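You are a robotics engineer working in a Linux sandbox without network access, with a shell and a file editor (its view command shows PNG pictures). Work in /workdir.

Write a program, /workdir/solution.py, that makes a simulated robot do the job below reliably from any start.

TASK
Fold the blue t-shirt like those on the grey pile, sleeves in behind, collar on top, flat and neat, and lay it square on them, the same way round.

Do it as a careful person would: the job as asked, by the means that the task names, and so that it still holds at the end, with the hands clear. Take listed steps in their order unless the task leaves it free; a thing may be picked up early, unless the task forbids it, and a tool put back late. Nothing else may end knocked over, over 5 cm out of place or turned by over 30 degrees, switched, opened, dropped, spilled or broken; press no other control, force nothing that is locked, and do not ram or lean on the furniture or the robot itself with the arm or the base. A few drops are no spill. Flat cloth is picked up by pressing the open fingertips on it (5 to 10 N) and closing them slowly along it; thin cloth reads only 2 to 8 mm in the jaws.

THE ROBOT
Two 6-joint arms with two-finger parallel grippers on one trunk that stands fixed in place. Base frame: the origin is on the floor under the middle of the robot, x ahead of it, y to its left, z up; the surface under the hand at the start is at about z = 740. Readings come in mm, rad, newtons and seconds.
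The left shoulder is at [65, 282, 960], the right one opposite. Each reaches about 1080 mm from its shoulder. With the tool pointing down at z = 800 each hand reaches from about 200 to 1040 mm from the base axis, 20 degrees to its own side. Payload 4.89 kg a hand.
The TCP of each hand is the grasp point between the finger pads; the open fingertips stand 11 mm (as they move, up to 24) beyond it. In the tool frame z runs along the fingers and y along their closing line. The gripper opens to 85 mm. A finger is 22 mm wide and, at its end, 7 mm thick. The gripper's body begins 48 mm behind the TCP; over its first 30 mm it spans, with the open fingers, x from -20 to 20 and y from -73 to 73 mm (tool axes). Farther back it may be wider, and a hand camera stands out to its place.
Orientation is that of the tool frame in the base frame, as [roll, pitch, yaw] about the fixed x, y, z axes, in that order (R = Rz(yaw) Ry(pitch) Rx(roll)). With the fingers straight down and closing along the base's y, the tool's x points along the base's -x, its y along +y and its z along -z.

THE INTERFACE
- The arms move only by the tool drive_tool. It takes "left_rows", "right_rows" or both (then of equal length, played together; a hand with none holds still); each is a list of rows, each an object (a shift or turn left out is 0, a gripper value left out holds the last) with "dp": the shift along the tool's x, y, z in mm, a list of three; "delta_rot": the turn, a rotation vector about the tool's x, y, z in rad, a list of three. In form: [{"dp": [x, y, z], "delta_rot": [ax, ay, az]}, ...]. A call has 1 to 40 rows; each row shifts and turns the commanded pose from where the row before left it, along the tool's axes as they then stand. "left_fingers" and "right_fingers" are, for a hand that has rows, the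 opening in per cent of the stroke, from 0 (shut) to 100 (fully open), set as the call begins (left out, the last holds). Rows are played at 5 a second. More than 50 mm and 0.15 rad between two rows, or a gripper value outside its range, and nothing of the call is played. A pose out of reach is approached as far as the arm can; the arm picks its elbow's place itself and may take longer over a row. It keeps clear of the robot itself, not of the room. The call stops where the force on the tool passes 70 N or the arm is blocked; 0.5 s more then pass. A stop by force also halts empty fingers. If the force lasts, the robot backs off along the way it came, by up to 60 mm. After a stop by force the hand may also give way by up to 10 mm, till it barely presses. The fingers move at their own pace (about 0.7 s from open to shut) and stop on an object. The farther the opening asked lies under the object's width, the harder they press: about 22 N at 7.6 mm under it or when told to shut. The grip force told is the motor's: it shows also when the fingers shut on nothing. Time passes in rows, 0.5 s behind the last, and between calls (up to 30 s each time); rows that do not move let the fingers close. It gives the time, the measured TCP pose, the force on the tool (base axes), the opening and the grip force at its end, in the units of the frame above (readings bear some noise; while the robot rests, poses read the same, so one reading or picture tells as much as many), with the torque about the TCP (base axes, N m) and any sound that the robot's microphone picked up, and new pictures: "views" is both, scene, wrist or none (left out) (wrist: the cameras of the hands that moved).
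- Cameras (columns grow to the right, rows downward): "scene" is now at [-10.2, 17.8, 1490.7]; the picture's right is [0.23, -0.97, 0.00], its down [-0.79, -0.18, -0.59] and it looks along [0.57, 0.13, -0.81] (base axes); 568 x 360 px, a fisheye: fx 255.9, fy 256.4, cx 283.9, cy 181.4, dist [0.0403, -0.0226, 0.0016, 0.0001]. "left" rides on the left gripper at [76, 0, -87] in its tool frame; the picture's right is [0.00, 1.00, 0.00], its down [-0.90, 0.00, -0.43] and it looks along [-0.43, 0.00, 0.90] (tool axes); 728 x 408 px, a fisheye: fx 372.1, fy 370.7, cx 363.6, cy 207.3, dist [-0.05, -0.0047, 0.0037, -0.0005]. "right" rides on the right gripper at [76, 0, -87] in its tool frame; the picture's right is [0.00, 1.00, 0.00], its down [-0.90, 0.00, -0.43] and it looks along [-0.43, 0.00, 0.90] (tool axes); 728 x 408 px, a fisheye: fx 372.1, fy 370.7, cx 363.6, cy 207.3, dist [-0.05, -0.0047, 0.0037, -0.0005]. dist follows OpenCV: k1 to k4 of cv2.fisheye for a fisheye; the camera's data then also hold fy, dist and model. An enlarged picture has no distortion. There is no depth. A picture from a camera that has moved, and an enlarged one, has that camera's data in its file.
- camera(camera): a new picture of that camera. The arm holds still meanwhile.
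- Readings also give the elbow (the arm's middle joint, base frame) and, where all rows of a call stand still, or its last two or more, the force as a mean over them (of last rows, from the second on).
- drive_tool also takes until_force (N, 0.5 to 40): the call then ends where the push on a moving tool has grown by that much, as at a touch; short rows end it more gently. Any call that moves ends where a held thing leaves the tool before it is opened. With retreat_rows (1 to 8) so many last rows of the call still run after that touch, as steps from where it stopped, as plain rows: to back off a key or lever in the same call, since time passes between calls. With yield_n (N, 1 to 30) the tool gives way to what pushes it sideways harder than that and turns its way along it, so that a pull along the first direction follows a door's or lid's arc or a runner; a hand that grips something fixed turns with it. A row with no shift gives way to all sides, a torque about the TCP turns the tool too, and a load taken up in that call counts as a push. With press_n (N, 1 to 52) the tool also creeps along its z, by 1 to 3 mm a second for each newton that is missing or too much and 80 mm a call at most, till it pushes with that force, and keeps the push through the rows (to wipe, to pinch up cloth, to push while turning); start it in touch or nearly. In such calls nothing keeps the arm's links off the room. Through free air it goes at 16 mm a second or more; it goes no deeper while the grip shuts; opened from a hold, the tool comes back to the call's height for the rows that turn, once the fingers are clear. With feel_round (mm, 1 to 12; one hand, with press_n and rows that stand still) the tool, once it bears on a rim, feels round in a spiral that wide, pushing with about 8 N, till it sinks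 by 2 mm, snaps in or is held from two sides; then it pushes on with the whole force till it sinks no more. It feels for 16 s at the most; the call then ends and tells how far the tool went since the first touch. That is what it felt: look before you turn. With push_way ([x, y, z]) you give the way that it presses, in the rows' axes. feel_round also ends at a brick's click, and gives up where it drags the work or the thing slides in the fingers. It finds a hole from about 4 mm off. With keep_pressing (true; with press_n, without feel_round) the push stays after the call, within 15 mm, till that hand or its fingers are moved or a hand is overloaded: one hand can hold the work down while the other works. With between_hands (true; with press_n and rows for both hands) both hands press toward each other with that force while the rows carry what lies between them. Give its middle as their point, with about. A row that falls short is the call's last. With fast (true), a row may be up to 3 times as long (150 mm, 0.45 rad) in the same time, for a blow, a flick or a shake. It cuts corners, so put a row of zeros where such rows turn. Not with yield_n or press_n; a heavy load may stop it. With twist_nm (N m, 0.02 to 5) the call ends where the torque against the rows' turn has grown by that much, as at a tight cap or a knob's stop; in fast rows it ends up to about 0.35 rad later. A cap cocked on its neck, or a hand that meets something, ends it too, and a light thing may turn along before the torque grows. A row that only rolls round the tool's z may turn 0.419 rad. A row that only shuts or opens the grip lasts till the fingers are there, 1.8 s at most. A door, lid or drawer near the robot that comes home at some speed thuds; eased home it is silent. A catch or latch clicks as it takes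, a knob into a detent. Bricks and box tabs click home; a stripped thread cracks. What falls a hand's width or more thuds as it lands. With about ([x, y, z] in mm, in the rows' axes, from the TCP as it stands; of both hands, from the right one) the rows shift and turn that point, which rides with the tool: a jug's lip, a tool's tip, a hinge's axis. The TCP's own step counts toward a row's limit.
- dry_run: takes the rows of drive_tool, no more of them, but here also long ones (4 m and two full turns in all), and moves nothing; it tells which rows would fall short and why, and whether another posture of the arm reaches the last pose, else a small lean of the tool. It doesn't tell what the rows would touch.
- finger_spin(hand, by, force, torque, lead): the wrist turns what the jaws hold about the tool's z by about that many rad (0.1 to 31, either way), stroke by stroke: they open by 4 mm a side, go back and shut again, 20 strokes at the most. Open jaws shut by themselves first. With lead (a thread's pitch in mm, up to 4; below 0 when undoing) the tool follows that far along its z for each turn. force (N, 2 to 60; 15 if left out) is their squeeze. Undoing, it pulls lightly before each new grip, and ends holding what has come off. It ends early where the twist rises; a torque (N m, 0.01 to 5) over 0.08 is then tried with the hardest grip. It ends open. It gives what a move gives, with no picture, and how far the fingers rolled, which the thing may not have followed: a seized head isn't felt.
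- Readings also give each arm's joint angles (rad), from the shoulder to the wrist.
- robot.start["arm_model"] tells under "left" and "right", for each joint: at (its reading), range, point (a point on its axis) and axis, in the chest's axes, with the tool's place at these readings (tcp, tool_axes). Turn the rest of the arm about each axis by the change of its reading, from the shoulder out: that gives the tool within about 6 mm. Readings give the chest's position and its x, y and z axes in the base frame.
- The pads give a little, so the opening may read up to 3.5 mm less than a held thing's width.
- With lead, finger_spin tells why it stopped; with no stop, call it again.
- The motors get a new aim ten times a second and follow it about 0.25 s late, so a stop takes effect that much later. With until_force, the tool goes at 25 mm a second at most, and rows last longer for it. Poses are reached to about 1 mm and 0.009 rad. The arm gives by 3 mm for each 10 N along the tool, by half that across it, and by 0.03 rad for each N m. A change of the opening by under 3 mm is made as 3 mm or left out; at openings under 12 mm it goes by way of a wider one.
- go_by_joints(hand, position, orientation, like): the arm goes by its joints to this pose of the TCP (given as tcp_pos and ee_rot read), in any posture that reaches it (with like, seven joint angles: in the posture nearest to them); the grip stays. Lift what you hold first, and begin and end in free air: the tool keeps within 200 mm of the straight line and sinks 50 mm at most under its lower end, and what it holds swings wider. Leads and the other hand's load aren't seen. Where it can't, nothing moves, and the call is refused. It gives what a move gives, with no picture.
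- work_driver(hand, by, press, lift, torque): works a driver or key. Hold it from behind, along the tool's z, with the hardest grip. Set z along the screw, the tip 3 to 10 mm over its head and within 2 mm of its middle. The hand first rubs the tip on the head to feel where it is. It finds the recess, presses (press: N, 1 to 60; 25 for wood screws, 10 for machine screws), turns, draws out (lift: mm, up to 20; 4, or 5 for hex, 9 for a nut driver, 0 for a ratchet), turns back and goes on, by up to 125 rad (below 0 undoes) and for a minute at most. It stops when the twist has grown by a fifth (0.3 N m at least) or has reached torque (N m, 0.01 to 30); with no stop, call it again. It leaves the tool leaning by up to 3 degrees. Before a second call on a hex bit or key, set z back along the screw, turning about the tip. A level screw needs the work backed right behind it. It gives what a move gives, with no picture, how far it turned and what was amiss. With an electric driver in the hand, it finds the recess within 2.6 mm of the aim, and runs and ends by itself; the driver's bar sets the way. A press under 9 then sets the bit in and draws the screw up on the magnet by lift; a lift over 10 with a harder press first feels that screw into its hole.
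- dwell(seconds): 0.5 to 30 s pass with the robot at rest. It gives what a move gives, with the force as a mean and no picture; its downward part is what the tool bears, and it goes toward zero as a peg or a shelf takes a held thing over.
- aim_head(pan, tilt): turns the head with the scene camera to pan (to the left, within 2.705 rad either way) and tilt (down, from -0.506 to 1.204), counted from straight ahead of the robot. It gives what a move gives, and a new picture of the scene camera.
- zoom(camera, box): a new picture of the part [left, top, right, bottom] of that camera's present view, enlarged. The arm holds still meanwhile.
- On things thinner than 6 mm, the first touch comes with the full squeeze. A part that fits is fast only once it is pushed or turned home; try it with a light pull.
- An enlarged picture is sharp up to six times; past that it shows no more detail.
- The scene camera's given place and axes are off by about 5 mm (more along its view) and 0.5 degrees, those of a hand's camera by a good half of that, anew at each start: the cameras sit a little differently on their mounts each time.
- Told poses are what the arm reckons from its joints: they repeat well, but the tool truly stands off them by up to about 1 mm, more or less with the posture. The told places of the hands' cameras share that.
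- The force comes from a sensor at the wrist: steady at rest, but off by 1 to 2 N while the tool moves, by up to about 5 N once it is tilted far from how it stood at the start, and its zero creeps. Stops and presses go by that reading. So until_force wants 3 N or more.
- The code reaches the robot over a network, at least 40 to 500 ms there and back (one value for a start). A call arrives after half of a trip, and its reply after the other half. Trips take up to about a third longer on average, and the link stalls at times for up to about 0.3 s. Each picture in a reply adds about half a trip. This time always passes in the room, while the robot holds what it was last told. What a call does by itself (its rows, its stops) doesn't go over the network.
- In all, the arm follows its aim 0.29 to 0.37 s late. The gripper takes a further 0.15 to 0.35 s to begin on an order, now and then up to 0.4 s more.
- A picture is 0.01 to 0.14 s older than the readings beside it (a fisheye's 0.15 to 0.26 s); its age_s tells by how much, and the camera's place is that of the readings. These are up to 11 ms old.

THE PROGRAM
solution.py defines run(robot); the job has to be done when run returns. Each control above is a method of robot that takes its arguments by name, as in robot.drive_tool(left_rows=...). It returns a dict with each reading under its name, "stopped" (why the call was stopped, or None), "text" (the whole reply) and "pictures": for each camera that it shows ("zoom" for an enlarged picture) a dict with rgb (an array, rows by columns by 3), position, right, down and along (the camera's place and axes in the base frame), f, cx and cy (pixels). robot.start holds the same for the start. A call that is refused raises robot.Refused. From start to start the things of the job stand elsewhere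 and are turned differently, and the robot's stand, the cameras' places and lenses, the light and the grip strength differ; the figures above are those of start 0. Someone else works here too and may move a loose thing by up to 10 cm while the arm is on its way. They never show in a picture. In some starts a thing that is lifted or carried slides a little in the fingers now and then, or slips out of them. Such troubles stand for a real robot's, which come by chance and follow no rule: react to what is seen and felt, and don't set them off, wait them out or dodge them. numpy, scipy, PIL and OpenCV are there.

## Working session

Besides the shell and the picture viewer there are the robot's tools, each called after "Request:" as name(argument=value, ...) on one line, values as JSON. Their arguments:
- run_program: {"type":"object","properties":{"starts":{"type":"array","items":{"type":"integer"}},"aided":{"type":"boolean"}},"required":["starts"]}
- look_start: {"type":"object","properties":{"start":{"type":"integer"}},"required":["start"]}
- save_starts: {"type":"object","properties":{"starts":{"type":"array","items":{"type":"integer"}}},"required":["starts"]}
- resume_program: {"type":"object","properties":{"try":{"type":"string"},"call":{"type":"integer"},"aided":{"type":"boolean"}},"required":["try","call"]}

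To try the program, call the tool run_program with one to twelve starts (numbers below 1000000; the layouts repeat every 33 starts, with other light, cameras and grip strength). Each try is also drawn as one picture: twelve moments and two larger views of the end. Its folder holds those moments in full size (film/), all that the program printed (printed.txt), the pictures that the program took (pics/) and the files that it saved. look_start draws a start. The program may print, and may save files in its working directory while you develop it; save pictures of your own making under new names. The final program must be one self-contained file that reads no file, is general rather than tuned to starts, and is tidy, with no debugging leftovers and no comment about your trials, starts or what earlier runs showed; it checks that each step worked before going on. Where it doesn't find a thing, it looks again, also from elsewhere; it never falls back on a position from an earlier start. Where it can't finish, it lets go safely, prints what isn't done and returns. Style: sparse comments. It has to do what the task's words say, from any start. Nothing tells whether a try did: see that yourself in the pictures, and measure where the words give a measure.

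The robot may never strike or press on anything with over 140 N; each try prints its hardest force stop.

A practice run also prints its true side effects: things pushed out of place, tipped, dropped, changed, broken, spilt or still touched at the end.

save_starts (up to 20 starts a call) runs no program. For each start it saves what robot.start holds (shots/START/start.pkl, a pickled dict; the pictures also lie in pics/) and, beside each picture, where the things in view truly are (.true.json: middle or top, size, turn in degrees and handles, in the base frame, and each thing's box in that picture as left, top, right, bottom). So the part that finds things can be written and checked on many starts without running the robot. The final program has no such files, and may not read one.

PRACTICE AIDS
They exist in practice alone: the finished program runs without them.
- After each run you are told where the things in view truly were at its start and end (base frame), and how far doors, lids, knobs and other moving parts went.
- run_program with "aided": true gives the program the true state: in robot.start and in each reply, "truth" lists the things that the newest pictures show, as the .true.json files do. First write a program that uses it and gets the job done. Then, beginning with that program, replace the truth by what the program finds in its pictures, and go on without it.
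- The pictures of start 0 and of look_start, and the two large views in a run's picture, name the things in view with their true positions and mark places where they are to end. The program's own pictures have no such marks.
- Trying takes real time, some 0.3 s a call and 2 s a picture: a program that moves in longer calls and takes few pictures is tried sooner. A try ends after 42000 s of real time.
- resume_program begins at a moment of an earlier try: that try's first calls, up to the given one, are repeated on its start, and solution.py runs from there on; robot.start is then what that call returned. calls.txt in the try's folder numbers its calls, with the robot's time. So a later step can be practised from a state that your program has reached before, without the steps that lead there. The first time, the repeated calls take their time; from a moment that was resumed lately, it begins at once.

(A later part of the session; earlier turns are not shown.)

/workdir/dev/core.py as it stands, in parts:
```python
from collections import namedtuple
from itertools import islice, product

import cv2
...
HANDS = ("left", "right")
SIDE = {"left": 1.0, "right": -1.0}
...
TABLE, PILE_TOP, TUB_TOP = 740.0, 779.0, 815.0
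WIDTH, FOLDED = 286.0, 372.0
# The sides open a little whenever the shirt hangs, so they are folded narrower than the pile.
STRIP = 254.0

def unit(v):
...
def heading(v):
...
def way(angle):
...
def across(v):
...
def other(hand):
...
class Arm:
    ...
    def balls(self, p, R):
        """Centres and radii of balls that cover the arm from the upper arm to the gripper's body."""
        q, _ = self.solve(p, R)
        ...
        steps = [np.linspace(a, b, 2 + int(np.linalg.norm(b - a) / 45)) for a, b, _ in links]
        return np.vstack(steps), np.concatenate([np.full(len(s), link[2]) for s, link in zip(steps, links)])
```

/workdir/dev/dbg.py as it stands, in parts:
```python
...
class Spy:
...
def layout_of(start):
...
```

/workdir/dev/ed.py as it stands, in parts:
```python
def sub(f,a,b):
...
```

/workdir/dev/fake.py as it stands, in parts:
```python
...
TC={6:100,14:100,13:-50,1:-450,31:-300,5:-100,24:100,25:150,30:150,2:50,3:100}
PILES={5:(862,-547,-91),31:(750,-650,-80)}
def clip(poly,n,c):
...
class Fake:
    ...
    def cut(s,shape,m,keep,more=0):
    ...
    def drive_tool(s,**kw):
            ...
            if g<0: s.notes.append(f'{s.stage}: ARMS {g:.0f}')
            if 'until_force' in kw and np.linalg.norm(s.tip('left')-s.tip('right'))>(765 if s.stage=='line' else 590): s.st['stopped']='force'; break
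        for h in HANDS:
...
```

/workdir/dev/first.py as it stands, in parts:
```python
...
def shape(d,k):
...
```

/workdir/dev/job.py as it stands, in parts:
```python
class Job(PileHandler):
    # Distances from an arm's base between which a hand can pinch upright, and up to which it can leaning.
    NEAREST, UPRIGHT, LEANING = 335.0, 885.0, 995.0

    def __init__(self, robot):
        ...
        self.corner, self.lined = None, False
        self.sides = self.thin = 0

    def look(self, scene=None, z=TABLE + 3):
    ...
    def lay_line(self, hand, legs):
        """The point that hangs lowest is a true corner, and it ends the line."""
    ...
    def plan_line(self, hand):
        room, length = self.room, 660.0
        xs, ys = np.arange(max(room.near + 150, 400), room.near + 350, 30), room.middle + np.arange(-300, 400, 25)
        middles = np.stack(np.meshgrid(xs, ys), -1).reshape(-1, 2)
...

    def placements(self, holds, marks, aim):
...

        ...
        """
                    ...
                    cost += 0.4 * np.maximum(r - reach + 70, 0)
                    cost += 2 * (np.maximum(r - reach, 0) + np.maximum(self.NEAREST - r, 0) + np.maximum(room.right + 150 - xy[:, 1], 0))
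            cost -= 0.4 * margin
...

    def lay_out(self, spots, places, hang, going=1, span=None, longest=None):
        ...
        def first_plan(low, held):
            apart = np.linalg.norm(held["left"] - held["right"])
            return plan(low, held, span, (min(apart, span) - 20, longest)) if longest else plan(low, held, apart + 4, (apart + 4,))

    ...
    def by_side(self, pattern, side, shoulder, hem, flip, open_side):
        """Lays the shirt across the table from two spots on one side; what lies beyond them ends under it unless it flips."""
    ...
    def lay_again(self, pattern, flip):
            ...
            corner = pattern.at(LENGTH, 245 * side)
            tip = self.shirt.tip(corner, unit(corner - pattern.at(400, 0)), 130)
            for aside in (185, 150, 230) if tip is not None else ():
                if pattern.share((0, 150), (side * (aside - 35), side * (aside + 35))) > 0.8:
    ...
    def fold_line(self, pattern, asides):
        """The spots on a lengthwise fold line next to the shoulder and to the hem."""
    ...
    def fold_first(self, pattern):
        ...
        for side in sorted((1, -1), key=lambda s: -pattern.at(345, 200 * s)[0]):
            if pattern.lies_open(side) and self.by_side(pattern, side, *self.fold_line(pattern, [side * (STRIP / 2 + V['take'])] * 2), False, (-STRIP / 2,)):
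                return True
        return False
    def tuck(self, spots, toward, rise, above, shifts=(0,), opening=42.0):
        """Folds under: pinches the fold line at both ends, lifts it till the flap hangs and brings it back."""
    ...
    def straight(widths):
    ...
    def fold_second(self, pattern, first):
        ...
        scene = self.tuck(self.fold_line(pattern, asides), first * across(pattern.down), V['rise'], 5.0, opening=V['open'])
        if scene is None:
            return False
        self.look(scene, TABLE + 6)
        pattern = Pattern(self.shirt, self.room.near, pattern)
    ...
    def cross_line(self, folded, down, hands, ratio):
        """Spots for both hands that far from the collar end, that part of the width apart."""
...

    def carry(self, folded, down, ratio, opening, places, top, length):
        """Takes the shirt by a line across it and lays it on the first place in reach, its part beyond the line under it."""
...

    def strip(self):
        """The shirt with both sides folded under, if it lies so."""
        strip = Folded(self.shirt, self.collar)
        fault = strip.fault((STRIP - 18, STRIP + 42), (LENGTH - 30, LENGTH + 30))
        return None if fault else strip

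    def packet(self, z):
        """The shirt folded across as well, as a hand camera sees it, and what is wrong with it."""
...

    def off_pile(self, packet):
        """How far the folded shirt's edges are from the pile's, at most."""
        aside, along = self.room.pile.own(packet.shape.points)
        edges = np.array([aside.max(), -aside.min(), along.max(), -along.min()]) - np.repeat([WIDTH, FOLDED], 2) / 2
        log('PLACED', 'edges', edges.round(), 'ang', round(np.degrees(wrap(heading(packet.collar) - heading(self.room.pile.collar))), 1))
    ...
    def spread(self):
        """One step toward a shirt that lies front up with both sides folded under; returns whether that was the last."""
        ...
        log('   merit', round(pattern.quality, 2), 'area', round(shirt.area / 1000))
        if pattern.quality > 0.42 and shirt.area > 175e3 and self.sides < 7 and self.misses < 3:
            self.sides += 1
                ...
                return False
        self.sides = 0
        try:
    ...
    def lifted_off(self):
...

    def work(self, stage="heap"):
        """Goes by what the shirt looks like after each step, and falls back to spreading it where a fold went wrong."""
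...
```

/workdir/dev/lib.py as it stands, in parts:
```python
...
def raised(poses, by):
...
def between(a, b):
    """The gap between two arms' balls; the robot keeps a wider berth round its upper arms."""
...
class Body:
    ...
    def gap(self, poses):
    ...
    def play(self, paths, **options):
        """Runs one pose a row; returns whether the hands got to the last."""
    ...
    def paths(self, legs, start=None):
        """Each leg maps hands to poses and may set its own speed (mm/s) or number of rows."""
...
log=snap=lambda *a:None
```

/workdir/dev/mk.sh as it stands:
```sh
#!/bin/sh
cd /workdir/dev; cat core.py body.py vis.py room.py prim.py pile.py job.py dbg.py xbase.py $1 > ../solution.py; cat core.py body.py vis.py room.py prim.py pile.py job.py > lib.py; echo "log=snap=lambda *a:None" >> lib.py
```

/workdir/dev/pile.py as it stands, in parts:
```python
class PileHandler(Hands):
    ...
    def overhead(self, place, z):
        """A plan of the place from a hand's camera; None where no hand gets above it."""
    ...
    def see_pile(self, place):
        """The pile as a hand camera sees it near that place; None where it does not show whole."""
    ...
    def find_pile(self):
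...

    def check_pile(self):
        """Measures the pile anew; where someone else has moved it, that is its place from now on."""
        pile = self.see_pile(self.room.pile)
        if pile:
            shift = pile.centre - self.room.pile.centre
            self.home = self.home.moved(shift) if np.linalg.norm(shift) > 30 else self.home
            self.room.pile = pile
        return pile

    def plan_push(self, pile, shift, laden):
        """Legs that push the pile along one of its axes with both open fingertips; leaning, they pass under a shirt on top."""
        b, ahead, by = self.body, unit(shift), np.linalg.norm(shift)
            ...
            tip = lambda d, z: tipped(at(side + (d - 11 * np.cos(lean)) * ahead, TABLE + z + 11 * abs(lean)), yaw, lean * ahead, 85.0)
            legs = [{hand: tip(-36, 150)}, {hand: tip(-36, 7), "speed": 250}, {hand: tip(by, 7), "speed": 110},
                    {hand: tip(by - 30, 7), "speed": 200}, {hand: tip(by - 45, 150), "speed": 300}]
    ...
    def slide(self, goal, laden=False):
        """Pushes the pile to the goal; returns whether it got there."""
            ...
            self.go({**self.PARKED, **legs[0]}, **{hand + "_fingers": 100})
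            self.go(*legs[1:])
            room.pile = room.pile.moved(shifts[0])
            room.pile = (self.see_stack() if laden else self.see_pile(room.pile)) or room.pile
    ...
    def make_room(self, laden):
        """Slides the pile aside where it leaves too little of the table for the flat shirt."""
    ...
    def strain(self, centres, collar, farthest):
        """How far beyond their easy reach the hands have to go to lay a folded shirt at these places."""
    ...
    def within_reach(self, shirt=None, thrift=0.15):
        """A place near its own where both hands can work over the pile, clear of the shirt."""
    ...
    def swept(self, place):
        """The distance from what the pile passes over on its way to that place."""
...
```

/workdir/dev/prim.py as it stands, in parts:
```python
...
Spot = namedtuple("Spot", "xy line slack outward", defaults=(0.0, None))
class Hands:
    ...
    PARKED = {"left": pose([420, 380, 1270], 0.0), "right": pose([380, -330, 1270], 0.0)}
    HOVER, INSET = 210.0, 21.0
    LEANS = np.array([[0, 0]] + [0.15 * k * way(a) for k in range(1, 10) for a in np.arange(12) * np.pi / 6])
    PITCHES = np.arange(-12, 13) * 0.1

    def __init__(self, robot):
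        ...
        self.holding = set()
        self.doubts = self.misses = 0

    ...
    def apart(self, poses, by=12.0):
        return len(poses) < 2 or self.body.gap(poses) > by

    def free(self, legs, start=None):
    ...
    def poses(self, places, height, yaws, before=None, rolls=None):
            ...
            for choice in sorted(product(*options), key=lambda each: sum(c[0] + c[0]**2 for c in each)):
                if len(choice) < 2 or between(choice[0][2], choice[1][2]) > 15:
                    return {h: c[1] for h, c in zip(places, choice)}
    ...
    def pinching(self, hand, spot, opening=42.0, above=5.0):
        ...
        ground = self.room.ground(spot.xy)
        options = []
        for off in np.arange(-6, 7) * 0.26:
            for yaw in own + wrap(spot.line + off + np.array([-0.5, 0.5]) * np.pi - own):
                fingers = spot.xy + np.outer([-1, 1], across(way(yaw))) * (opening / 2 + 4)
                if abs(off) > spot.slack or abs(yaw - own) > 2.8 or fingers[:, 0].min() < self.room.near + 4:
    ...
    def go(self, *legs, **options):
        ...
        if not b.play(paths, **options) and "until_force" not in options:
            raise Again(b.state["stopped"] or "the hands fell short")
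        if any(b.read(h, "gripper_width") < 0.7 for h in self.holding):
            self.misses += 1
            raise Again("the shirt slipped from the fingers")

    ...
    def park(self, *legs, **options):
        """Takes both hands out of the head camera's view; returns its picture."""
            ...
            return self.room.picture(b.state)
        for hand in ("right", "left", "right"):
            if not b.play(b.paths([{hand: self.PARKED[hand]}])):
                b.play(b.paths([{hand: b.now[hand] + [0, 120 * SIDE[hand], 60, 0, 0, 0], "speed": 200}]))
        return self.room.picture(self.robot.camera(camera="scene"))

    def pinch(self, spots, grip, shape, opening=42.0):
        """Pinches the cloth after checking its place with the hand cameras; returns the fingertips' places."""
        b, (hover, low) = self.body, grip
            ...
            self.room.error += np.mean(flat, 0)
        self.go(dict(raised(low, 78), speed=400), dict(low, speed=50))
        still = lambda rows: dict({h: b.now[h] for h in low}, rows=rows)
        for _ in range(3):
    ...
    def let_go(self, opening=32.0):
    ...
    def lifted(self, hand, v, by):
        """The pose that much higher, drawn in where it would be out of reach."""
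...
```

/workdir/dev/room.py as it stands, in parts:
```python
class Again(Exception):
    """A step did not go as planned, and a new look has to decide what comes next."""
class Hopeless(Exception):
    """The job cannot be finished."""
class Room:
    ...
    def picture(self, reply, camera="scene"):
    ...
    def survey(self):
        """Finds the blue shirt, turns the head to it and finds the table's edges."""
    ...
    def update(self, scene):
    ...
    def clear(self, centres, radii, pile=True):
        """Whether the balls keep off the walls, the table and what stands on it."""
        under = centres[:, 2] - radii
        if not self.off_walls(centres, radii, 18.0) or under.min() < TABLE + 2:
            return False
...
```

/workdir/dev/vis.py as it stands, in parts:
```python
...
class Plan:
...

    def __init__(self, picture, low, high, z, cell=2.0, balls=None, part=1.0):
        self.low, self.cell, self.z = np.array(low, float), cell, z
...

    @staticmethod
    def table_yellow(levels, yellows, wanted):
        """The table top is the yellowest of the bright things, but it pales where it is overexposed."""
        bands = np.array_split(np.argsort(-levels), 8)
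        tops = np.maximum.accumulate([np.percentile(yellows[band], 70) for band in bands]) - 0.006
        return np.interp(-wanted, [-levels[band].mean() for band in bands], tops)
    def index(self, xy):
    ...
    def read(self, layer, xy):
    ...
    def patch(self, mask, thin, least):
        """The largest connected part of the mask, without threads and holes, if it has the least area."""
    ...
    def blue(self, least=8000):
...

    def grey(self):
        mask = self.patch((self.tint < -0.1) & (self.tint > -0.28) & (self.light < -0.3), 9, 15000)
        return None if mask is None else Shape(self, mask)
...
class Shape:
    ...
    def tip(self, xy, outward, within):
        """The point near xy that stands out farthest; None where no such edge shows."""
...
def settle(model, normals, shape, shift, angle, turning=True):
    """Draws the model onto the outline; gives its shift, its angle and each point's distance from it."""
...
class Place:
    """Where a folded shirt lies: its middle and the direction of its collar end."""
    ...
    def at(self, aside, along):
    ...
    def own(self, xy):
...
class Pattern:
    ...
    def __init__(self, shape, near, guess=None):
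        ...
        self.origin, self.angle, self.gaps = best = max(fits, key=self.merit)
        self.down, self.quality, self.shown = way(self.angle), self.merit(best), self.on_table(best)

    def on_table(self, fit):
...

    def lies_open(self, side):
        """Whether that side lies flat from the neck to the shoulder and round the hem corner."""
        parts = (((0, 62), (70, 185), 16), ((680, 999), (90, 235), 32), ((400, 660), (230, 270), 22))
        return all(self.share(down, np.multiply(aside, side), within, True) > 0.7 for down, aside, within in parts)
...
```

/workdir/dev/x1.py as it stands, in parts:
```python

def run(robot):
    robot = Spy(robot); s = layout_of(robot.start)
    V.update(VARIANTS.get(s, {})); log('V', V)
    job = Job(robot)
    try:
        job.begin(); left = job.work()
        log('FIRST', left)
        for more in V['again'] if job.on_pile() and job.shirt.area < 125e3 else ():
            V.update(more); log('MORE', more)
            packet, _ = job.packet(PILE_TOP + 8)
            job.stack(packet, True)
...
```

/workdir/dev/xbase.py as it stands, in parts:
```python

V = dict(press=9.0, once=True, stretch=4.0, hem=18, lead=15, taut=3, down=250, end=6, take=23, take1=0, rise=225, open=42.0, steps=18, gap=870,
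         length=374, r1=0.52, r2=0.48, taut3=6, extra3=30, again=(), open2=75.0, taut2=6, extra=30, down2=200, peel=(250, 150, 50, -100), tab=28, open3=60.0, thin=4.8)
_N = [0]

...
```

```bash
cd /workdir/dev && python - <<'E'
from ed import *
# vision
sub('vis.py',"[np.percentile(yellows[band], 70) for band in bands]) - 0.006","[np.median(yellows[band]) for band in bands])")
sub('vis.py','''    def grey(self):
        mask = self.patch((self.tint < -0.1) & (self.tint > -0.28) & (self.light < -0.3), 9, 15000)''','''    def grey(self, least=15000):
        mask = self.patch((self.tint < -0.1) & (self.tint > -0.28) & (self.light < -0.3), 9, least)''')
sub('vis.py','''        self.down, self.quality, self.shown = way(self.angle), self.merit(best), self.on_table(best)
''','''        self.quality, self.shown = self.merit(best), self.on_table(best)
        # The collar has to end in the middle, so the middle line is drawn through the neck as it lies.
        neck = (self.MODEL[:, 0] < 40) & (np.abs(self.MODEL[:, 1]) < 110)
        origin, _, gaps = settle(self.MODEL[neck], self.NORMALS[neck], shape, self.origin, self.angle, turning=False)
        if np.mean(gaps < 9) > 0.6 and np.linalg.norm(origin - self.origin) < 35:
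            self.origin, self.angle = origin, heading(self.at(LENGTH, 0) - origin)
        self.down = way(self.angle)
''')
# core
sub('core.py','''# The sides open a little whenever the shirt hangs, so they are folded narrower than the pile.
STRIP = 254.0''','''# The sides open a little whenever the shirt hangs, so they are folded narrower: to this, at the shoulders and at the hem.
STRIP = np.array([258.0, 268.0])''')
sub('core.py','''that cover the arm from the upper arm to the gripper's body."""''','''that cover the arm; the last one covers the fingers."""''')
sub('core.py','''        return np.vstack(steps), np.concatenate([np.full(len(s), link[2]) for s, link in zip(steps, links)])''',
'''        return np.vstack([*steps, p]), np.repeat([r for _, _, r in links] + [34], [len(s) for s in steps] + [1])''')
sub('room.py','''        """Whether the balls keep off the walls, the table and what stands on it."""
        under = centres[:, 2] - radii
''','''        """Whether an arm's balls keep off the walls and, but for the fingers, off the table and what stands on it."""
        under = np.r_[centres[:-1, 2] - radii[:-1], np.inf]
''')
# primitives
sub('prim.py','''        return len(poses) < 2 or self.body.gap(poses) > by
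''','''        return len(poses) < 2 or self.body.gap(poses) > by + self.berth
''')
sub('prim.py',"between(choice[0][2], choice[1][2]) > 15:","between(choice[0][2], choice[1][2]) > 15 + self.berth:")
sub('prim.py',"        self.doubts = self.misses = 0","        self.doubts = self.misses = self.berth = 0")
sub('prim.py','''        options = []
        for off in np.arange(-6, 7) * 0.26:''','''        options = []
        if np.linalg.norm(spot.xy - self.body.arms[hand].base[:2]) < self.NEAREST:
            return
        for off in np.arange(-6, 7) * 0.26:''')
sub('prim.py',"    HOVER, INSET = 210.0, 21.0\n",'''    HOVER, INSET = 210.0, 21.0
    # Distances from an arm's base between which a hand can pinch upright, and up to which it can leaning.
    NEAREST, UPRIGHT, LEANING = 335.0, 885.0, 995.0
''')
sub('prim.py','''            raise Again(b.state["stopped"] or "the hands fell short")
        if any(b.read(h, "gripper_width") < 0.7 for h in self.holding):
            self.misses += 1
''','''            self.berth = min(self.berth + 8 * ("other arm" in b.state["text"]), 16)
            raise Again(b.state["stopped"] or "the hands fell short")
        if any(b.read(h, "gripper_width") < 0.7 for h in self.holding):
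''')
cut('prim.py','''        for hand in ("right", "left", "right"):''','''        return self.room.picture(self.robot.camera''','''        for hand in ("right", "left", "right"):
            for out in (0, 120):
                up = self.lifted(hand, b.now[hand] + [0, out * SIDE[hand], 0, 0, 0, 0], 60)
                legs = [{hand: b.now[hand], "rows": 4}, {hand: up, "speed": 200}, {hand: self.PARKED[hand]}]
                if b.play(b.paths(legs), **{hand + "_fingers": 50}):
                    break
''')
sub('prim.py','''        self.go(dict(raised(low, 78), speed=400), dict(low, speed=50))
''','''        self.sink(low, 78)
''')
sub('prim.py','''    def pinch(self, spots, grip, shape''','''    def sink(self, low, height):
        """Goes down to the poses, feeling its way over the last part."""
        self.go(dict(raised(low, height), speed=400))
        self.go(dict(low, speed=100), until_force=15)
        if any(self.body.now[h][2] > v[2] + 25 for h, v in low.items()):
            raise Again("something is in the fingers' way")

    def pinch(self, spots, grip, shape''')
# pile
sub('pile.py','''    def check_pile(self):
        """Measures the pile anew; where someone else has moved it, that is its place from now on."""
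        pile = self.see_pile(self.room.pile)
        if pile:
            shift = pile.centre - self.room.pile.centre
            self.home = self.home.moved(shift) if np.linalg.norm(shift) > 30 else self.home
            self.room.pile = pile
        return pile
''','''    def check_pile(self):
        self.room.pile = self.see_pile(self.room.pile) or self.room.pile

    def uncovered(self, plan):
        """The shift of the pile from its supposed place, told by grey cloth that shows beside the shirt on it."""
        pile, grey = self.room.pile, plan.grey(3000)
        if grey is None:
            return np.zeros(2)
        beyond = lambda d, half: max(d.max() - half, 0) + min(d.min() + half, 0)
        return pile.at(*map(beyond, pile.own(grey.inside), (WIDTH / 2, FOLDED / 2))) - pile.centre
''')
sub('pile.py','''            self.go(*legs[1:])
''','''            self.sink({hand: legs[1][hand]}, 45)
            self.go(*legs[2:])
''')
sub('pile.py','''[{hand: tip(-36, 150)}, {hand: tip(-36, 7), "speed": 250}, {hand''','''[{hand: tip(-36, 150)}, {hand: tip(-36, 7), "speed": 250}, {hand''')
# job
cut('job.py',"    # Distances from an arm's base","    def __init__","")
sub('job.py',"np.arange(max(room.near + 150, 400), room.near + 350, 30)","np.arange(max(room.near + 150, 440), room.near + 350, 30)")
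sub('job.py',"np.maximum(self.NEAREST - r, 0)","np.maximum(self.NEAREST + 25 - r, 0)")
sub('job.py',"plan(low, held, apart + 4, (apart + 4,))","plan(low, held, apart + V['taut1'], (apart + V['taut1'],))")
sub('job.py','''            tip = self.shirt.tip(corner, unit(corner - pattern.at(400, 0)), 130)
            for aside in (185, 150, 230) if tip is not None else ():''','''            tip = self.shirt.tip(corner, unit(corner - pattern.at(400, 0)), 170)
            for aside in (185, 150, 230, 105) if tip is not None else ():''')
sub('job.py','''            if pattern.lies_open(side) and self.by_side(pattern, side, *self.fold_line(pattern, [side * (STRIP / 2 + V['take'])] * 2), False, (-STRIP / 2,)):
                return True''','''            spots = self.fold_line(pattern, side * (STRIP / 2 + V['take']))
            if pattern.lies_open(side) and self.by_side(pattern, side, *spots, False, (-STRIP[0] / 2,)):
                return True''')
cut('job.py',"    @staticmethod\n    def straight(widths)","        if scene is None:\n            return False\n        self.look(scene, TABLE + 6)",'''    def fold_error(self, pattern, side):
        """By how much that side is too wide at the shoulder and at the hem, and how far it is from straight."""
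        # Seen from the head, a raised fold seems farther off than it is.
        widths = pattern.widths(side) + 2 - 6 * side * across(pattern.down)[0]
        ends = np.array([widths[:2].mean(), widths[-2:].mean()])
        return ends - STRIP / 2, np.abs(widths - np.linspace(*ends, len(widths))).max()

    def folded_side(self, pattern):
        """The side that lies folded under along its line while the other lies open."""
        for side in (1, -1):
            log('   widths', side, pattern.widths(side).round().astype(int), pattern.lies_open(side))
        for side in (1, -1):
            error, bend = self.fold_error(pattern, side)
            if np.all(np.abs(error) < [17, 24]) and bend < 30 and pattern.lies_open(-side, 24):
                return side
        return None

    def fold_second(self, pattern, first):
        asides = -first * (STRIP / 2 - 0.7 * self.fold_error(pattern, first)[0])
        scene = self.tuck(self.fold_line(pattern, asides), first * across(pattern.down), V['rise'], 5.0, opening=V['open'])
''')
sub('vis.py','''    def lies_open(self, side):''','''    def lies_open(self, side, hem=32):''')
sub('vis.py',"((680, 999), (90, 235), 32)","((680, 999), (90, 235), hem)")
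sub('job.py',"strip.fault((STRIP - 18, STRIP + 42),","strip.fault((STRIP[0] - 15, STRIP[1] + 26),")
cut('job.py',"    def carry(self, folded","    def strip(self):",'''    def choose_carry(self, lines, collar, hang, opening, places, top, length, count=40):
        """The first place that can be reached from one of the lines, with its spots, grip, peel and legs."""
        choices = [(spots, list(islice(self.grips(spots, opening=opening, above=12.0), count))) for spots in lines]
        for place in places:
            for spots, grips in choices:
                crossed = (spots["left"].xy - spots["right"].xy) @ across(collar) < 0 and place.collar @ collar < 0.5
                for grip, peel in product(() if crossed else grips, V['peel']):
                    plan = partial(self.plan_carry, collar=collar, hang=hang, place=place.moved(length / 2 * place.collar), top=top, peel=peel)
                    legs = plan(grip[1], {h: s.xy for h, s in spots.items()})
                    if legs:
                        return place, spots, grip, plan, legs
        return None

    def carry(self, folded, down, ratio, opening, places, top, length):
        """Takes the shirt by a line across it and lays it on the first place in reach, its part beyond the line under it."""
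        lines = [self.cross_line(folded, down, hands, ratio) for hands in (HANDS, HANDS[::-1])]
        choice = self.choose_carry(lines, folded.collar, down - opening / 2 + 3, opening, places, top, length)
        if choice is None:
            log('   OUT OF REACH')
            return False
        place, spots, grip, plan, legs = choice
        log('   carry', *[s.xy.round() for s in spots.values()], place.centre.round(), place.collar, plan.keywords['peel'], *[legs[k][h][4:].round(1) for k in (0, 11, -1) for h in HANDS])
        self.go(self.PARKED)
        held = self.pinch(spots, grip, folded.shape, opening)
        log('   held', *[self.body.read(h, "gripper_width") for h in HANDS])
        if min(self.body.read(h, "gripper_width") for h in HANDS) < V['thin'] and self.misses < 2:
            raise Again("only the top layer is held")
        legs = plan(self.body.now, held) or legs
        self.go(*legs[:12], views="scene")
        self.go(*legs[12:])
        self.collar = place.collar
        self.look(self.let_go(), TABLE + top + 12)
        return True

    def free_places(self):
        """Places on the table from which the folded shirt can be carried onto the pile, those like the pile's first."""
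        room = self.room
        centres = np.stack(np.meshgrid(room.near + np.arange(110, 480, 20), np.arange(-300, 460, 20)), -1).reshape(-1, 2)
        goals = [goal for thrift in (0.15, 0.42) for goal in [self.within_reach(thrift=thrift)] if goal]
        if not goals:
            raise Hopeless("the pile cannot be brought within reach")
        for to, goal in product((way(0), way(-np.pi / 2), way(np.pi / 2)), goals):
            rim = np.stack([Place(centres, to).at(a, b) for a in (-140, 0, 140) for b in (-215, -90, 90, 190)], 1)
            spare = np.minimum(room.plan.read(room.from_other, rim) + 10, room.plan.read(self.swept(goal), rim) - 15).min(1)
            spare = np.minimum(spare, rim[..., 0].min(1) - room.near + 20 * abs(to[1]))
            cost = self.strain(centres, to, 860) + 4 * np.maximum(15 - spare, 0) - 0.5 * np.minimum(spare, 50)
            for k in np.argsort(cost)[np.arange(7)**2]:
                place = Place(centres[k], to)
                line = {h: Spot(place.at(72 * SIDE[h], -175), heading(to)) for h in HANDS}
                if spare[k] > -15 and self.choose_carry([line], to, 330, V['open3'], [goal], PILE_TOP - TABLE, FOLDED, 6):
                    yield place

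''')
sub('core.py',"from collections import namedtuple\n","from collections import namedtuple\nfrom functools import partial\n")
sub('job.py',"        self.sides = self.thin = 0","        self.sides = 0")
cut('job.py',"    def packet(self, z):","    def off_pile",'''    def packet(self, z, slack=0):
        """The shirt folded across as well, as a hand camera sees it, and what is wrong with it."""
        plan = self.overhead(Place(self.shirt.centre, self.collar), z)
        shirt = plan and plan.blue()
        packet = Folded(shirt or self.shirt, self.collar)
        top(self, packet)
        limits = np.array([-24 - slack, 22 + slack])
        return packet, packet.fault(WIDTH + limits, FOLDED + limits)

    def fold_across(self, strip):
        return self.carry(strip, V['length'], V['r1'], V['open2'], self.free_places(), 0.0, FOLDED)

    def stack(self, packet, on_pile):
        """Lays the folded shirt on the pile or, where the hands cannot manage that, at a better place on the table."""
        room = self.room
        take = packet, packet.length - V['tab'], V['r2'], V['open3']
        if not on_pile:
            self.check_pile()
            goal = self.within_reach(packet.shape)
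            if goal:
                self.slide(goal.centre)
            room.update(self.park())
        return (self.carry(*take, [room.pile], PILE_TOP - TABLE, packet.length)
                or self.carry(*take, self.free_places(), 0.0, packet.length))

''')
sub('job.py','''        aside, along = self.room.pile.own(packet.shape.points)
''','''        shift = self.uncovered(packet.shape.plan)
        log('   uncovered', shift.round())
        if np.linalg.norm(shift) > 12:
            self.room.pile = self.room.pile.moved(shift)
        aside, along = self.room.pile.own(packet.shape.points)
''')
sub('job.py',"pattern.quality > 0.42 and shirt.area > 175e3 and self.sides < 7 and self.misses < 3","pattern.quality > 0.28 and shirt.area > 140e3 and self.sides < 7 and self.misses < 3")
cut('job.py','''    def work(self, stage="heap"):''',None,'''    def fold(self):
        """Goes by what the shirt looks like after each step, and spreads it anew where a fold went wrong.

        Returns what is left undone, if anything.
        """
        stage, lays = "heap", 0
        for left in range(V['steps'], 0, -1):
            try:
                if self.misses:
                    self.recover()
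                if stage == "heap":
                    self.make_room(self.on_pile())
                    self.look()
                    stage, lays = "loose", 0
                elif stage == "loose":
                    stage = "strip" if self.spread() else "loose"
                elif stage == "strip":
                    strip = self.misses < 5 and self.strip()
                    stage = "folded" if strip and self.fold_across(strip) else "loose"
                elif stage == "folded":
                    on_pile = self.on_pile()
                    packet, fault = self.packet(PILE_TOP + 8 if on_pile else TABLE + 8)
                    off = on_pile and self.off_pile(packet) > 21
                    if on_pile and (not (fault or off) or left < V['redo']):
                        self.overlay = packet.centre - self.room.pile.centre
                        stage, flaw = "stacked", fault or off and "it does not lie square on the pile"
                    elif (fault and left >= V['redo']) or lays > 2 or self.misses > 4 or not self.stack(packet, on_pile):
                        log('REDO', fault)
                        stage = "heap"
                    else:
                        lays += 1
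                else:
                    self.slide(self.home.centre, laden=True)
                    self.look(z=PILE_TOP + 12)
                    packet, fault = self.packet(PILE_TOP + 8, slack=8)
                    log('   uncovered', self.uncovered(packet.shape.plan).round())
                    if np.linalg.norm(self.uncovered(packet.shape.plan)) > 30:
                        fault = "it has slid on the pile"
                    if not fault or left < V['redo']:
                        return flaw or fault
                    stage = "heap"
                self.misses = 0
            except Again as trouble:
                log('AGAIN', trouble)
                self.misses += 1
        return "it could not be folded and laid on the pile"

    def recover(self):
        """Puts down what the hands still hold and looks again."""
        b = self.body
        hands = [h for h in self.lifted_off() if b.read(h, "gripper_width") >= 0.7]
        lines = {h: legs for h in hands for legs in [self.plan_line(h)] if legs}
        if lines:
            hand = min(lines, key=lambda h: np.linalg.norm(lines[h][0][h][:2] - b.now[h][:2]))
            idle, self.holding = other(hand), {hand}
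            b.play(b.paths([{idle: b.now[idle], "rows": 3}, {idle: self.aside(idle)}]), **{idle + "_fingers": 50})
            self.lay_line(hand, lines[hand])
            return
        if hands:
            b.play(b.paths([{h: np.r_[b.now[h][:2], TABLE + 140, b.now[h][3:]] for h in hands}]), until_force=15)
        self.holding = {h for h in HANDS if h in hands or b.now[h][2] < TABLE + 150}
        self.look(self.let_go(60.0) if self.holding else None)

    def begin(self):
        self.body.play(self.body.paths([self.PARKED]))
        self.look(self.room.survey())
        self.find_pile()

    def tidy_up(self):
        """Empties the hands, returns the pile and parks the hands; returns whether the pile is in its place."""
        placed = True
        for attempt in range(3 if self.home else 0):
            try:
                if self.holding or attempt:
                    self.recover()
                placed = self.slide(self.home.centre, self.on_pile())
                break
            except (Again, Hopeless):
                placed = False
        self.park()
        return placed
''')
s=open('xbase.py').read()
a=s.index("V = dict"); b=s.index("_N = [0]")
s=s[:a]+'''V = dict(press=9.0, stretch=4.0, hem=18, lead=15, taut=3, taut1=4, down=250, end=6, take=np.array([3, 15]), rise=225, open=42.0, steps=16, redo=99, gap=920,
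         length=374, r1=0.52, r2=0.48, taut3=6, extra3=30, open2=75.0, taut2=6, extra=30, down2=200, peel=(250, 150, 50, -100), tab=28, open3=60.0, thin=4.8)
'''+s[b:s.index("def run(robot)")]+'''def run(robot):
    robot = Spy(robot); s = layout_of(robot.start)
    V.update(VARIANTS.get(s, {})); log('V', V)
    job = Job(robot)
    try:
        job.begin(); left = job.fold()
    except (Again, Hopeless) as e:
        left = repr(e)
    log('END', left); print('END', left, 'snaps', _N[0], 'home', job.tidy_up())
'''
open('xbase.py','w').write(s)
open('x1.py','w').write('\nVARIANTS = {}\n')
for f in ('fake.py','fake2.py'):
    sub(f,"31:(750,-650,-80)","31:(844,-658,-107)")
    sub(f,"if 'until_force' in kw and np.linalg","if kw.get('until_force',99)<9 and np.linalg")
E
sh mk.sh x1.py; cat > allfake.sh <<'E'
cd /workdir/dev; python fake.py $(seq 0 16) > /tmp/f1.txt 2>&1 & python fake2.py $(seq 17 32) > /tmp/f2.txt 2>&1; wait; cat /tmp/f1.txt /tmp/f2.txt | cut -c1-200
E
time sh allfake.sh
```

```text
                     ~~~~~^^^
  File "/workdir/solution.py", line 1623, in run
    job.begin(); left = job.work()
                        ^^^^^^^^
AttributeError: 'Job' object has no attribute 'work'

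0 200   [0. 0.] clock 3.6 cpu 0 0 
                     ~~~~~^^^
  File "/workdir/solution.py", line 1623, in run
    job.begin(); left = job.work()
                        ^^^^^^^^
AttributeError: 'Job' object has no attribute 'work'

1 250   [0. 0.] clock 4.0 cpu 0 0 
                     ~~~~~^^^
  File "/workdir/solution.py", line 1623, in run
    job.begin(); left = job.work()
                        ^^^^^^^^
AttributeError: 'Job' object has no attribute 'work'

2 250   [0. 0.] clock 3.8 cpu 0 0 
                     ~~~~~^^^
  File "/workdir/solution.py", line 1623, in run
    job.begin(); left = job.work()
                        ^^^^^^^^
AttributeError: 'Job' object has no attribute 'work'

3 500   [0. 0.] clock 3.8 cpu 0 0 
                     ~~~~~^^^
  File "/workdir/solution.py", line 1623, in run
    job.begin(); left = job.work()
                        ^^^^^^^^
AttributeError: 'Job' object has no attribute 'work'

4 400   [0. 0.] clock 3.6 cpu 0 0 
                     ~~~~~^^^
  File "/workdir/solution.py", line 1623, in run
    job.begin(); left = job.work()
                        ^^^^^^^^
AttributeError: 'Job' object has no attribute 'work'

5 550   [0 0] clock 3.8 cpu 0 0 
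                     ~~~~~^^^
  File "/workdir/solution.py", line 1623, in run
    job.begin(); left = job.work()
                        ^^^^^^^^
AttributeError: 'Job' object has no attribute 'work'

6 250   [0. 0.] clock 3.6 cpu 0 0 
                     ~~~~~^^^
  File "/workdir/solution.py", line 1623, in run
    job.begin(); left = job.work()
                        ^^^^^^^^
AttributeError: 'Job' object has no attribute 'work'

7 200   [0. 0.] clock 3.6 cpu 0 0 
                     ~~~~~^^^
  File "/workdir/solution.py", line 1623, in run
    job.begin(); left = job.work()
                        ^^^^^^^^
AttributeError: 'Job' object has no attribute 'work'

8 300   [0. 0.] clock 3.8 cpu 0 0 
                     ~~~~~^^^
  File "/workdir/solution.py", line 1623, in run
    job.begin(); left = job.work()
                        ^^^^^^^^
AttributeError: 'Job' object has no attribute 'work'

9 400   [0. 0.] clock 3.8 cpu 0 0 
                     ~~~~~^^^
  File "/workdir/solution.py", line 1623, in run
    job.begin(); left = job.work()
                        ^^^^^^^^
AttributeError: 'Job' object has no attribute 'work'

10 250   [0. 0.] clock 3.6 cpu 0 0 
                     ~~~~~^^^
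  File "/workdir/solution.py", line 1623, in run
    job.begin(); left = job.work()
                        ^^^^^^^^
AttributeError: 'Job' object has no attribute 'work'

11 300   [0. 0.] clock 3.6 cpu 0 0 
                     ~~~~~^^^
  File "/workdir/solution.py", line 1623, in run
    job.begin(); left = job.work()
                        ^^^^^^^^
AttributeError: 'Job' object has no attribute 'work'

12 300   [0. 0.] clock 3.8 cpu 0 0 
                     ~~~~~^^^
  File "/workdir/solution.py", line 1623, in run
    job.begin(); left = job.work()
                        ^^^^^^^^
AttributeError: 'Job' object has no attribute 'work'

13 450   [0. 0.] clock 3.6 cpu 0 0 
                     ~~~~~^^^
  File "/workdir/solution.py", line 1623, in run
    job.begin(); left = job.work()
                        ^^^^^^^^
AttributeError: 'Job' object has no attribute 'work'

14 300   [0. 0.] clock 3.8 cpu 0 0 
                     ~~~~~^^^
  File "/workdir/solution.py", line 1623, in run
    job.begin(); left = job.work()
                        ^^^^^^^^
AttributeError: 'Job' object has no attribute 'work'

15 450   [0. 0.] clock 3.8 cpu 0 0 
                     ~~~~~^^^
  File "/workdir/solution.py", line 1623, in run
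    job.begin(); left = job.work()
                        ^^^^^^^^
AttributeError: 'Job' object has no attribute 'work'

16 400   [0. 0.] clock 3.6 cpu 0 0 
                     ~~~~~^^^
  File "/workdir/solution.py", line 1623, in run
    job.begin(); left = job.work()
                        ^^^^^^^^
AttributeError: 'Job' object has no attribute 'work'

17 250   [0. 0.] clock 3.6 cpu 0 0 
                     ~~~~~^^^
  File "/workdir/solution.py", line 1623, in run
    job.begin(); left = job.work()
                        ^^^^^^^^
AttributeError: 'Job' object has no attribute 'work'

18 300   [0. 0.] clock 3.6 cpu 0 0 
                     ~~~~~^^^
  File "/workdir/solution.py", line 1623, in run
    job.begin(); left = job.work()
                        ^^^^^^^^
AttributeError: 'Job' object has no attribute 'work'

19 300   [0. 0.] clock 3.6 cpu 0 0 
                     ~~~~~^^^
  File "/workdir/solution.py", line 1623, in run
    job.begin(); left = job.work()
                        ^^^^^^^^
AttributeError: 'Job' object has no attribute 'work'

20 250   [0. 0.] clock 3.8 cpu 0 0 
                     ~~~~~^^^
  File "/workdir/solution.py", line 1623, in run
    job.begin(); left = job.work()
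                        ^^^^^^^^
AttributeError: 'Job' object has no attribute 'work'

21 450   [0. 0.] clock 3.8 cpu 0 0 
                     ~~~~~^^^
  File "/workdir/solution.py", line 1623, in run
    job.begin(); left = job.work()
                        ^^^^^^^^
AttributeError: 'Job' object has no attribute 'work'

22 400   [0. 0.] clock 3.8 cpu 0 0 
                     ~~~~~^^^
  File "/workdir/solution.py", line 1623, in run
    job.begin(); left = job.work()
                        ^^^^^^^^
AttributeError: 'Job' object has no attribute 'work'

23 300   [0. 0.] clock 3.6 cpu 0 0 
                     ~~~~~^^^
  File "/workdir/solution.py", line 1623, in run
    job.begin(); left = job.work()
                        ^^^^^^^^
AttributeError: 'Job' object has no attribute 'work'

24 200   [0. 0.] clock 3.6 cpu 0 0 
                     ~~~~~^^^
  File "/workdir/solution.py", line 1623, in run
    job.begin(); left = job.work()
                        ^^^^^^^^
AttributeError: 'Job' object has no attribute 'work'

25 250   [0. 0.] clock 3.8 cpu 0 0 
                     ~~~~~^^^
  File "/workdir/solution.py", line 1623, in run
    job.begin(); left = job.work()
                        ^^^^^^^^
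AttributeError: 'Job' object has no attribute 'work'

26 300   [0. 0.] clock 3.6 cpu 0 0 
                     ~~~~~^^^
  File "/workdir/solution.py", line 1623, in run
    job.begin(); left = job.work()
                        ^^^^^^^^
AttributeError: 'Job' object has no attribute 'work'

27 400   [0. 0.] clock 3.8 cpu 0 0 
                     ~~~~~^^^
  File "/workdir/solution.py", line 1623, in run
    job.begin(); left = job.work()
                        ^^^^^^^^
AttributeError: 'Job' object has no attribute 'work'

28 350   [0. 0.] clock 3.6 cpu 0 0 
                     ~~~~~^^^
  File "/workdir/solution.py", line 1623, in run
    job.begin(); left = job.work()
                        ^^^^^^^^
AttributeError: 'Job' object has no attribute 'work'

29 400   [0. 0.] clock 3.6 cpu 0 0 
                     ~~~~~^^^
  File "/workdir/solution.py", line 1623, in run
    job.begin(); left = job.work()
                        ^^^^^^^^
AttributeError: 'Job' object has no attribute 'work'

30 550   [0. 0.] clock 4.0 cpu 0 0 
                     ~~~~~^^^
  File "/workdir/solution.py", line 1623, in run
    job.begin(); left = job.work()
                        ^^^^^^^^
AttributeError: 'Job' object has no attribute 'work'

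31 500   [0 0] clock 3.8 cpu 0 0 
                     ~~~~~^^^
  File "/workdir/solution.py", line 1623, in run
    job.begin(); left = job.work()
                        ^^^^^^^^
AttributeError: 'Job' object has no attribute 'work'

32 200   [0. 0.] clock 3.6 cpu 0 0 Traceback (most recent call last):
  File "<stdin>", line 304, in <module>
ValueError: substring not found

real	0m3.120s
user	0m5.050s
sys	0m0.347s
```

```bash
cd /workdir/dev && wc -l *.py | tail -50 && cat mk.sh && cat xbase.py && cat x1.py && cat allfake.sh
```

```text
     8 e.py
    23 e2.py
    64 e3.py
    11 e4.py
    25 e5.py
    18 e6.py
    17 e7.py
    14 e8.py
     4 ed.py
   119 fake.py
   119 fake2.py
    33 first.py
    19 fview.py
    11 grip.py
    11 hang.py
    23 held.py
   505 job.py
    13 knee.py
  1544 lib.py
  1474 lib_old.py
    10 map.py
    13 mont.py
    24 moved.py
    13 pick.py
   167 pile.py
    16 piles.py
     8 pin.py
    17 pins.py
    13 plans.py
   209 prim.py
    29 refake.py
    10 res.py
    96 room.py
    26 second.py
    15 seq.py
    18 sides.py
    11 t30.py
    11 tint.py
    18 tools.py
     8 tops.py
     9 tops2.py
    12 tucks.py
   335 vis.py
    26 why.py
    28 why2.py
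    28 x1.py
    58 x2.py
    18 x3.py
    28 xbase.py
  5755 total
#!/bin/sh
cd /workdir/dev; cat core.py body.py vis.py room.py prim.py pile.py job.py dbg.py xbase.py $1 > ../solution.py; cat core.py body.py vis.py room.py prim.py pile.py job.py > lib.py; echo "log=snap=lambda *a:None" >> lib.py


V = dict(press=9.0, once=True, stretch=4.0, hem=18, lead=15, taut=3, down=250, end=6, take=23, take1=0, rise=225, open=42.0, steps=18, gap=870,
         length=374, r1=0.52, r2=0.48, taut3=6, extra3=30, again=(), open2=75.0, taut2=6, extra=30, down2=200, peel=(250, 150, 50, -100), tab=28, open3=60.0, thin=4.8)
_N = [0]


def snap(job, name, pattern=None):
    plan = job.shirt.plan; im = plan.rgb.copy(); im[~plan.seen] //= 3
    if pattern is not None:
        for p, g in zip(pattern.at(*pattern.MODEL.T), pattern.gaps):
            cv2.circle(im, tuple(plan.index(p)[::-1].round().astype(int).tolist()), 1, (0, 255, 0) if g < 12 else (255, 0, 0), -1)
    else:
        _N[0] += 1
        _pickle.dump(dict(zoom=job.room.zoom, scene=job.room.scene, truth=job.robot.truth, error=job.room.error, call=job.robot.n), open(f'v{_N[0]:02d}.pkl', 'wb'))
    log('SNAP', _N[0], name, 'error', job.room.error)
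    cv2.imwrite(f'v{_N[0]:02d}.png', im[::-1, ::-1, ::-1])



def top(job, packet):
    plan = packet.shape.plan; im = plan.rgb.copy(); im[~plan.seen] //= 3
    pile = job.room.pile
    a, b = packet.own(packet.shape.points); b = b + packet.length / 2
    prof = np.array([[np.max(s * a[np.abs(b - d) < 12], initial=0) for d in (40, 110, 180, 250, 305)] for s in (1, -1)])
    log('PROFILE', prof.sum(0).round().astype(int), 'L', prof[0].round().astype(int), 'R', prof[1].round().astype(int))
    cv2.polylines(im, [plan.index(pile.at(np.array([143, -143, -143, 143]), np.array([186, 186, -186, -186])))[:, ::-1].round().astype(np.int32)], True, (255, 0, 0))
    _N[0] += 1; cv2.imwrite(f'v{_N[0]:02d}.png', im[::-1, ::-1, ::-1]); cv2.imwrite('top.png', im[::-1, ::-1, ::-1]); log('SNAP', _N[0], 'top at call', job.robot.n)


def run(robot):
    robot = Spy(robot); s = layout_of(robot.start)
    V.update(VARIANTS.get(s, {})); log('V', V)
    job = Job(robot)
    try:
        job.begin(); left = job.work()
        log('FIRST', left)
        for more in V['again'] if job.on_pile() and job.shirt.area < 125e3 else ():
            V.update(more); log('MORE', more)
            packet, _ = job.packet(PILE_TOP + 8)
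            job.stack(packet, True)
            packet, left = job.packet(PILE_TOP + 8)
            job.off_pile(packet); job.overlay = packet.centre - job.room.pile.centre
    except (Again, Hopeless) as e:
        left = repr(e)
    log('END', left); print('END', left, 'snaps', _N[0])
    if job.home:
        laden = job.on_pile()
        ok = job.slide(job.home.centre, laden); log('HOME', ok, job.room.pile.centre - job.home.centre)
    job.park()


A = dict(r1=.52, r2=.48, again=[dict(r2=.44), dict(r2=.48)])
B = dict(r1=.48, r2=.44, again=[dict(r2=.48), dict(r2=.52)])
C = dict(r1=.52, extra=110, r2=.48, taut3=2, again=[dict(taut3=10), dict(taut3=6, extra3=60)])
VARIANTS = {3: A, 10: A, 19: A, 27: A, 7: B, 15: B, 22: B, 31: B, 11: C, 17: C, 21: C, 24: C}
cd /workdir/dev; python fake.py $(seq 0 16) > /tmp/f1.txt 2>&1 & python fake2.py $(seq 17 32) > /tmp/f2.txt 2>&1; wait; cat /tmp/f1.txt /tmp/f2.txt | cut -c1-200
```

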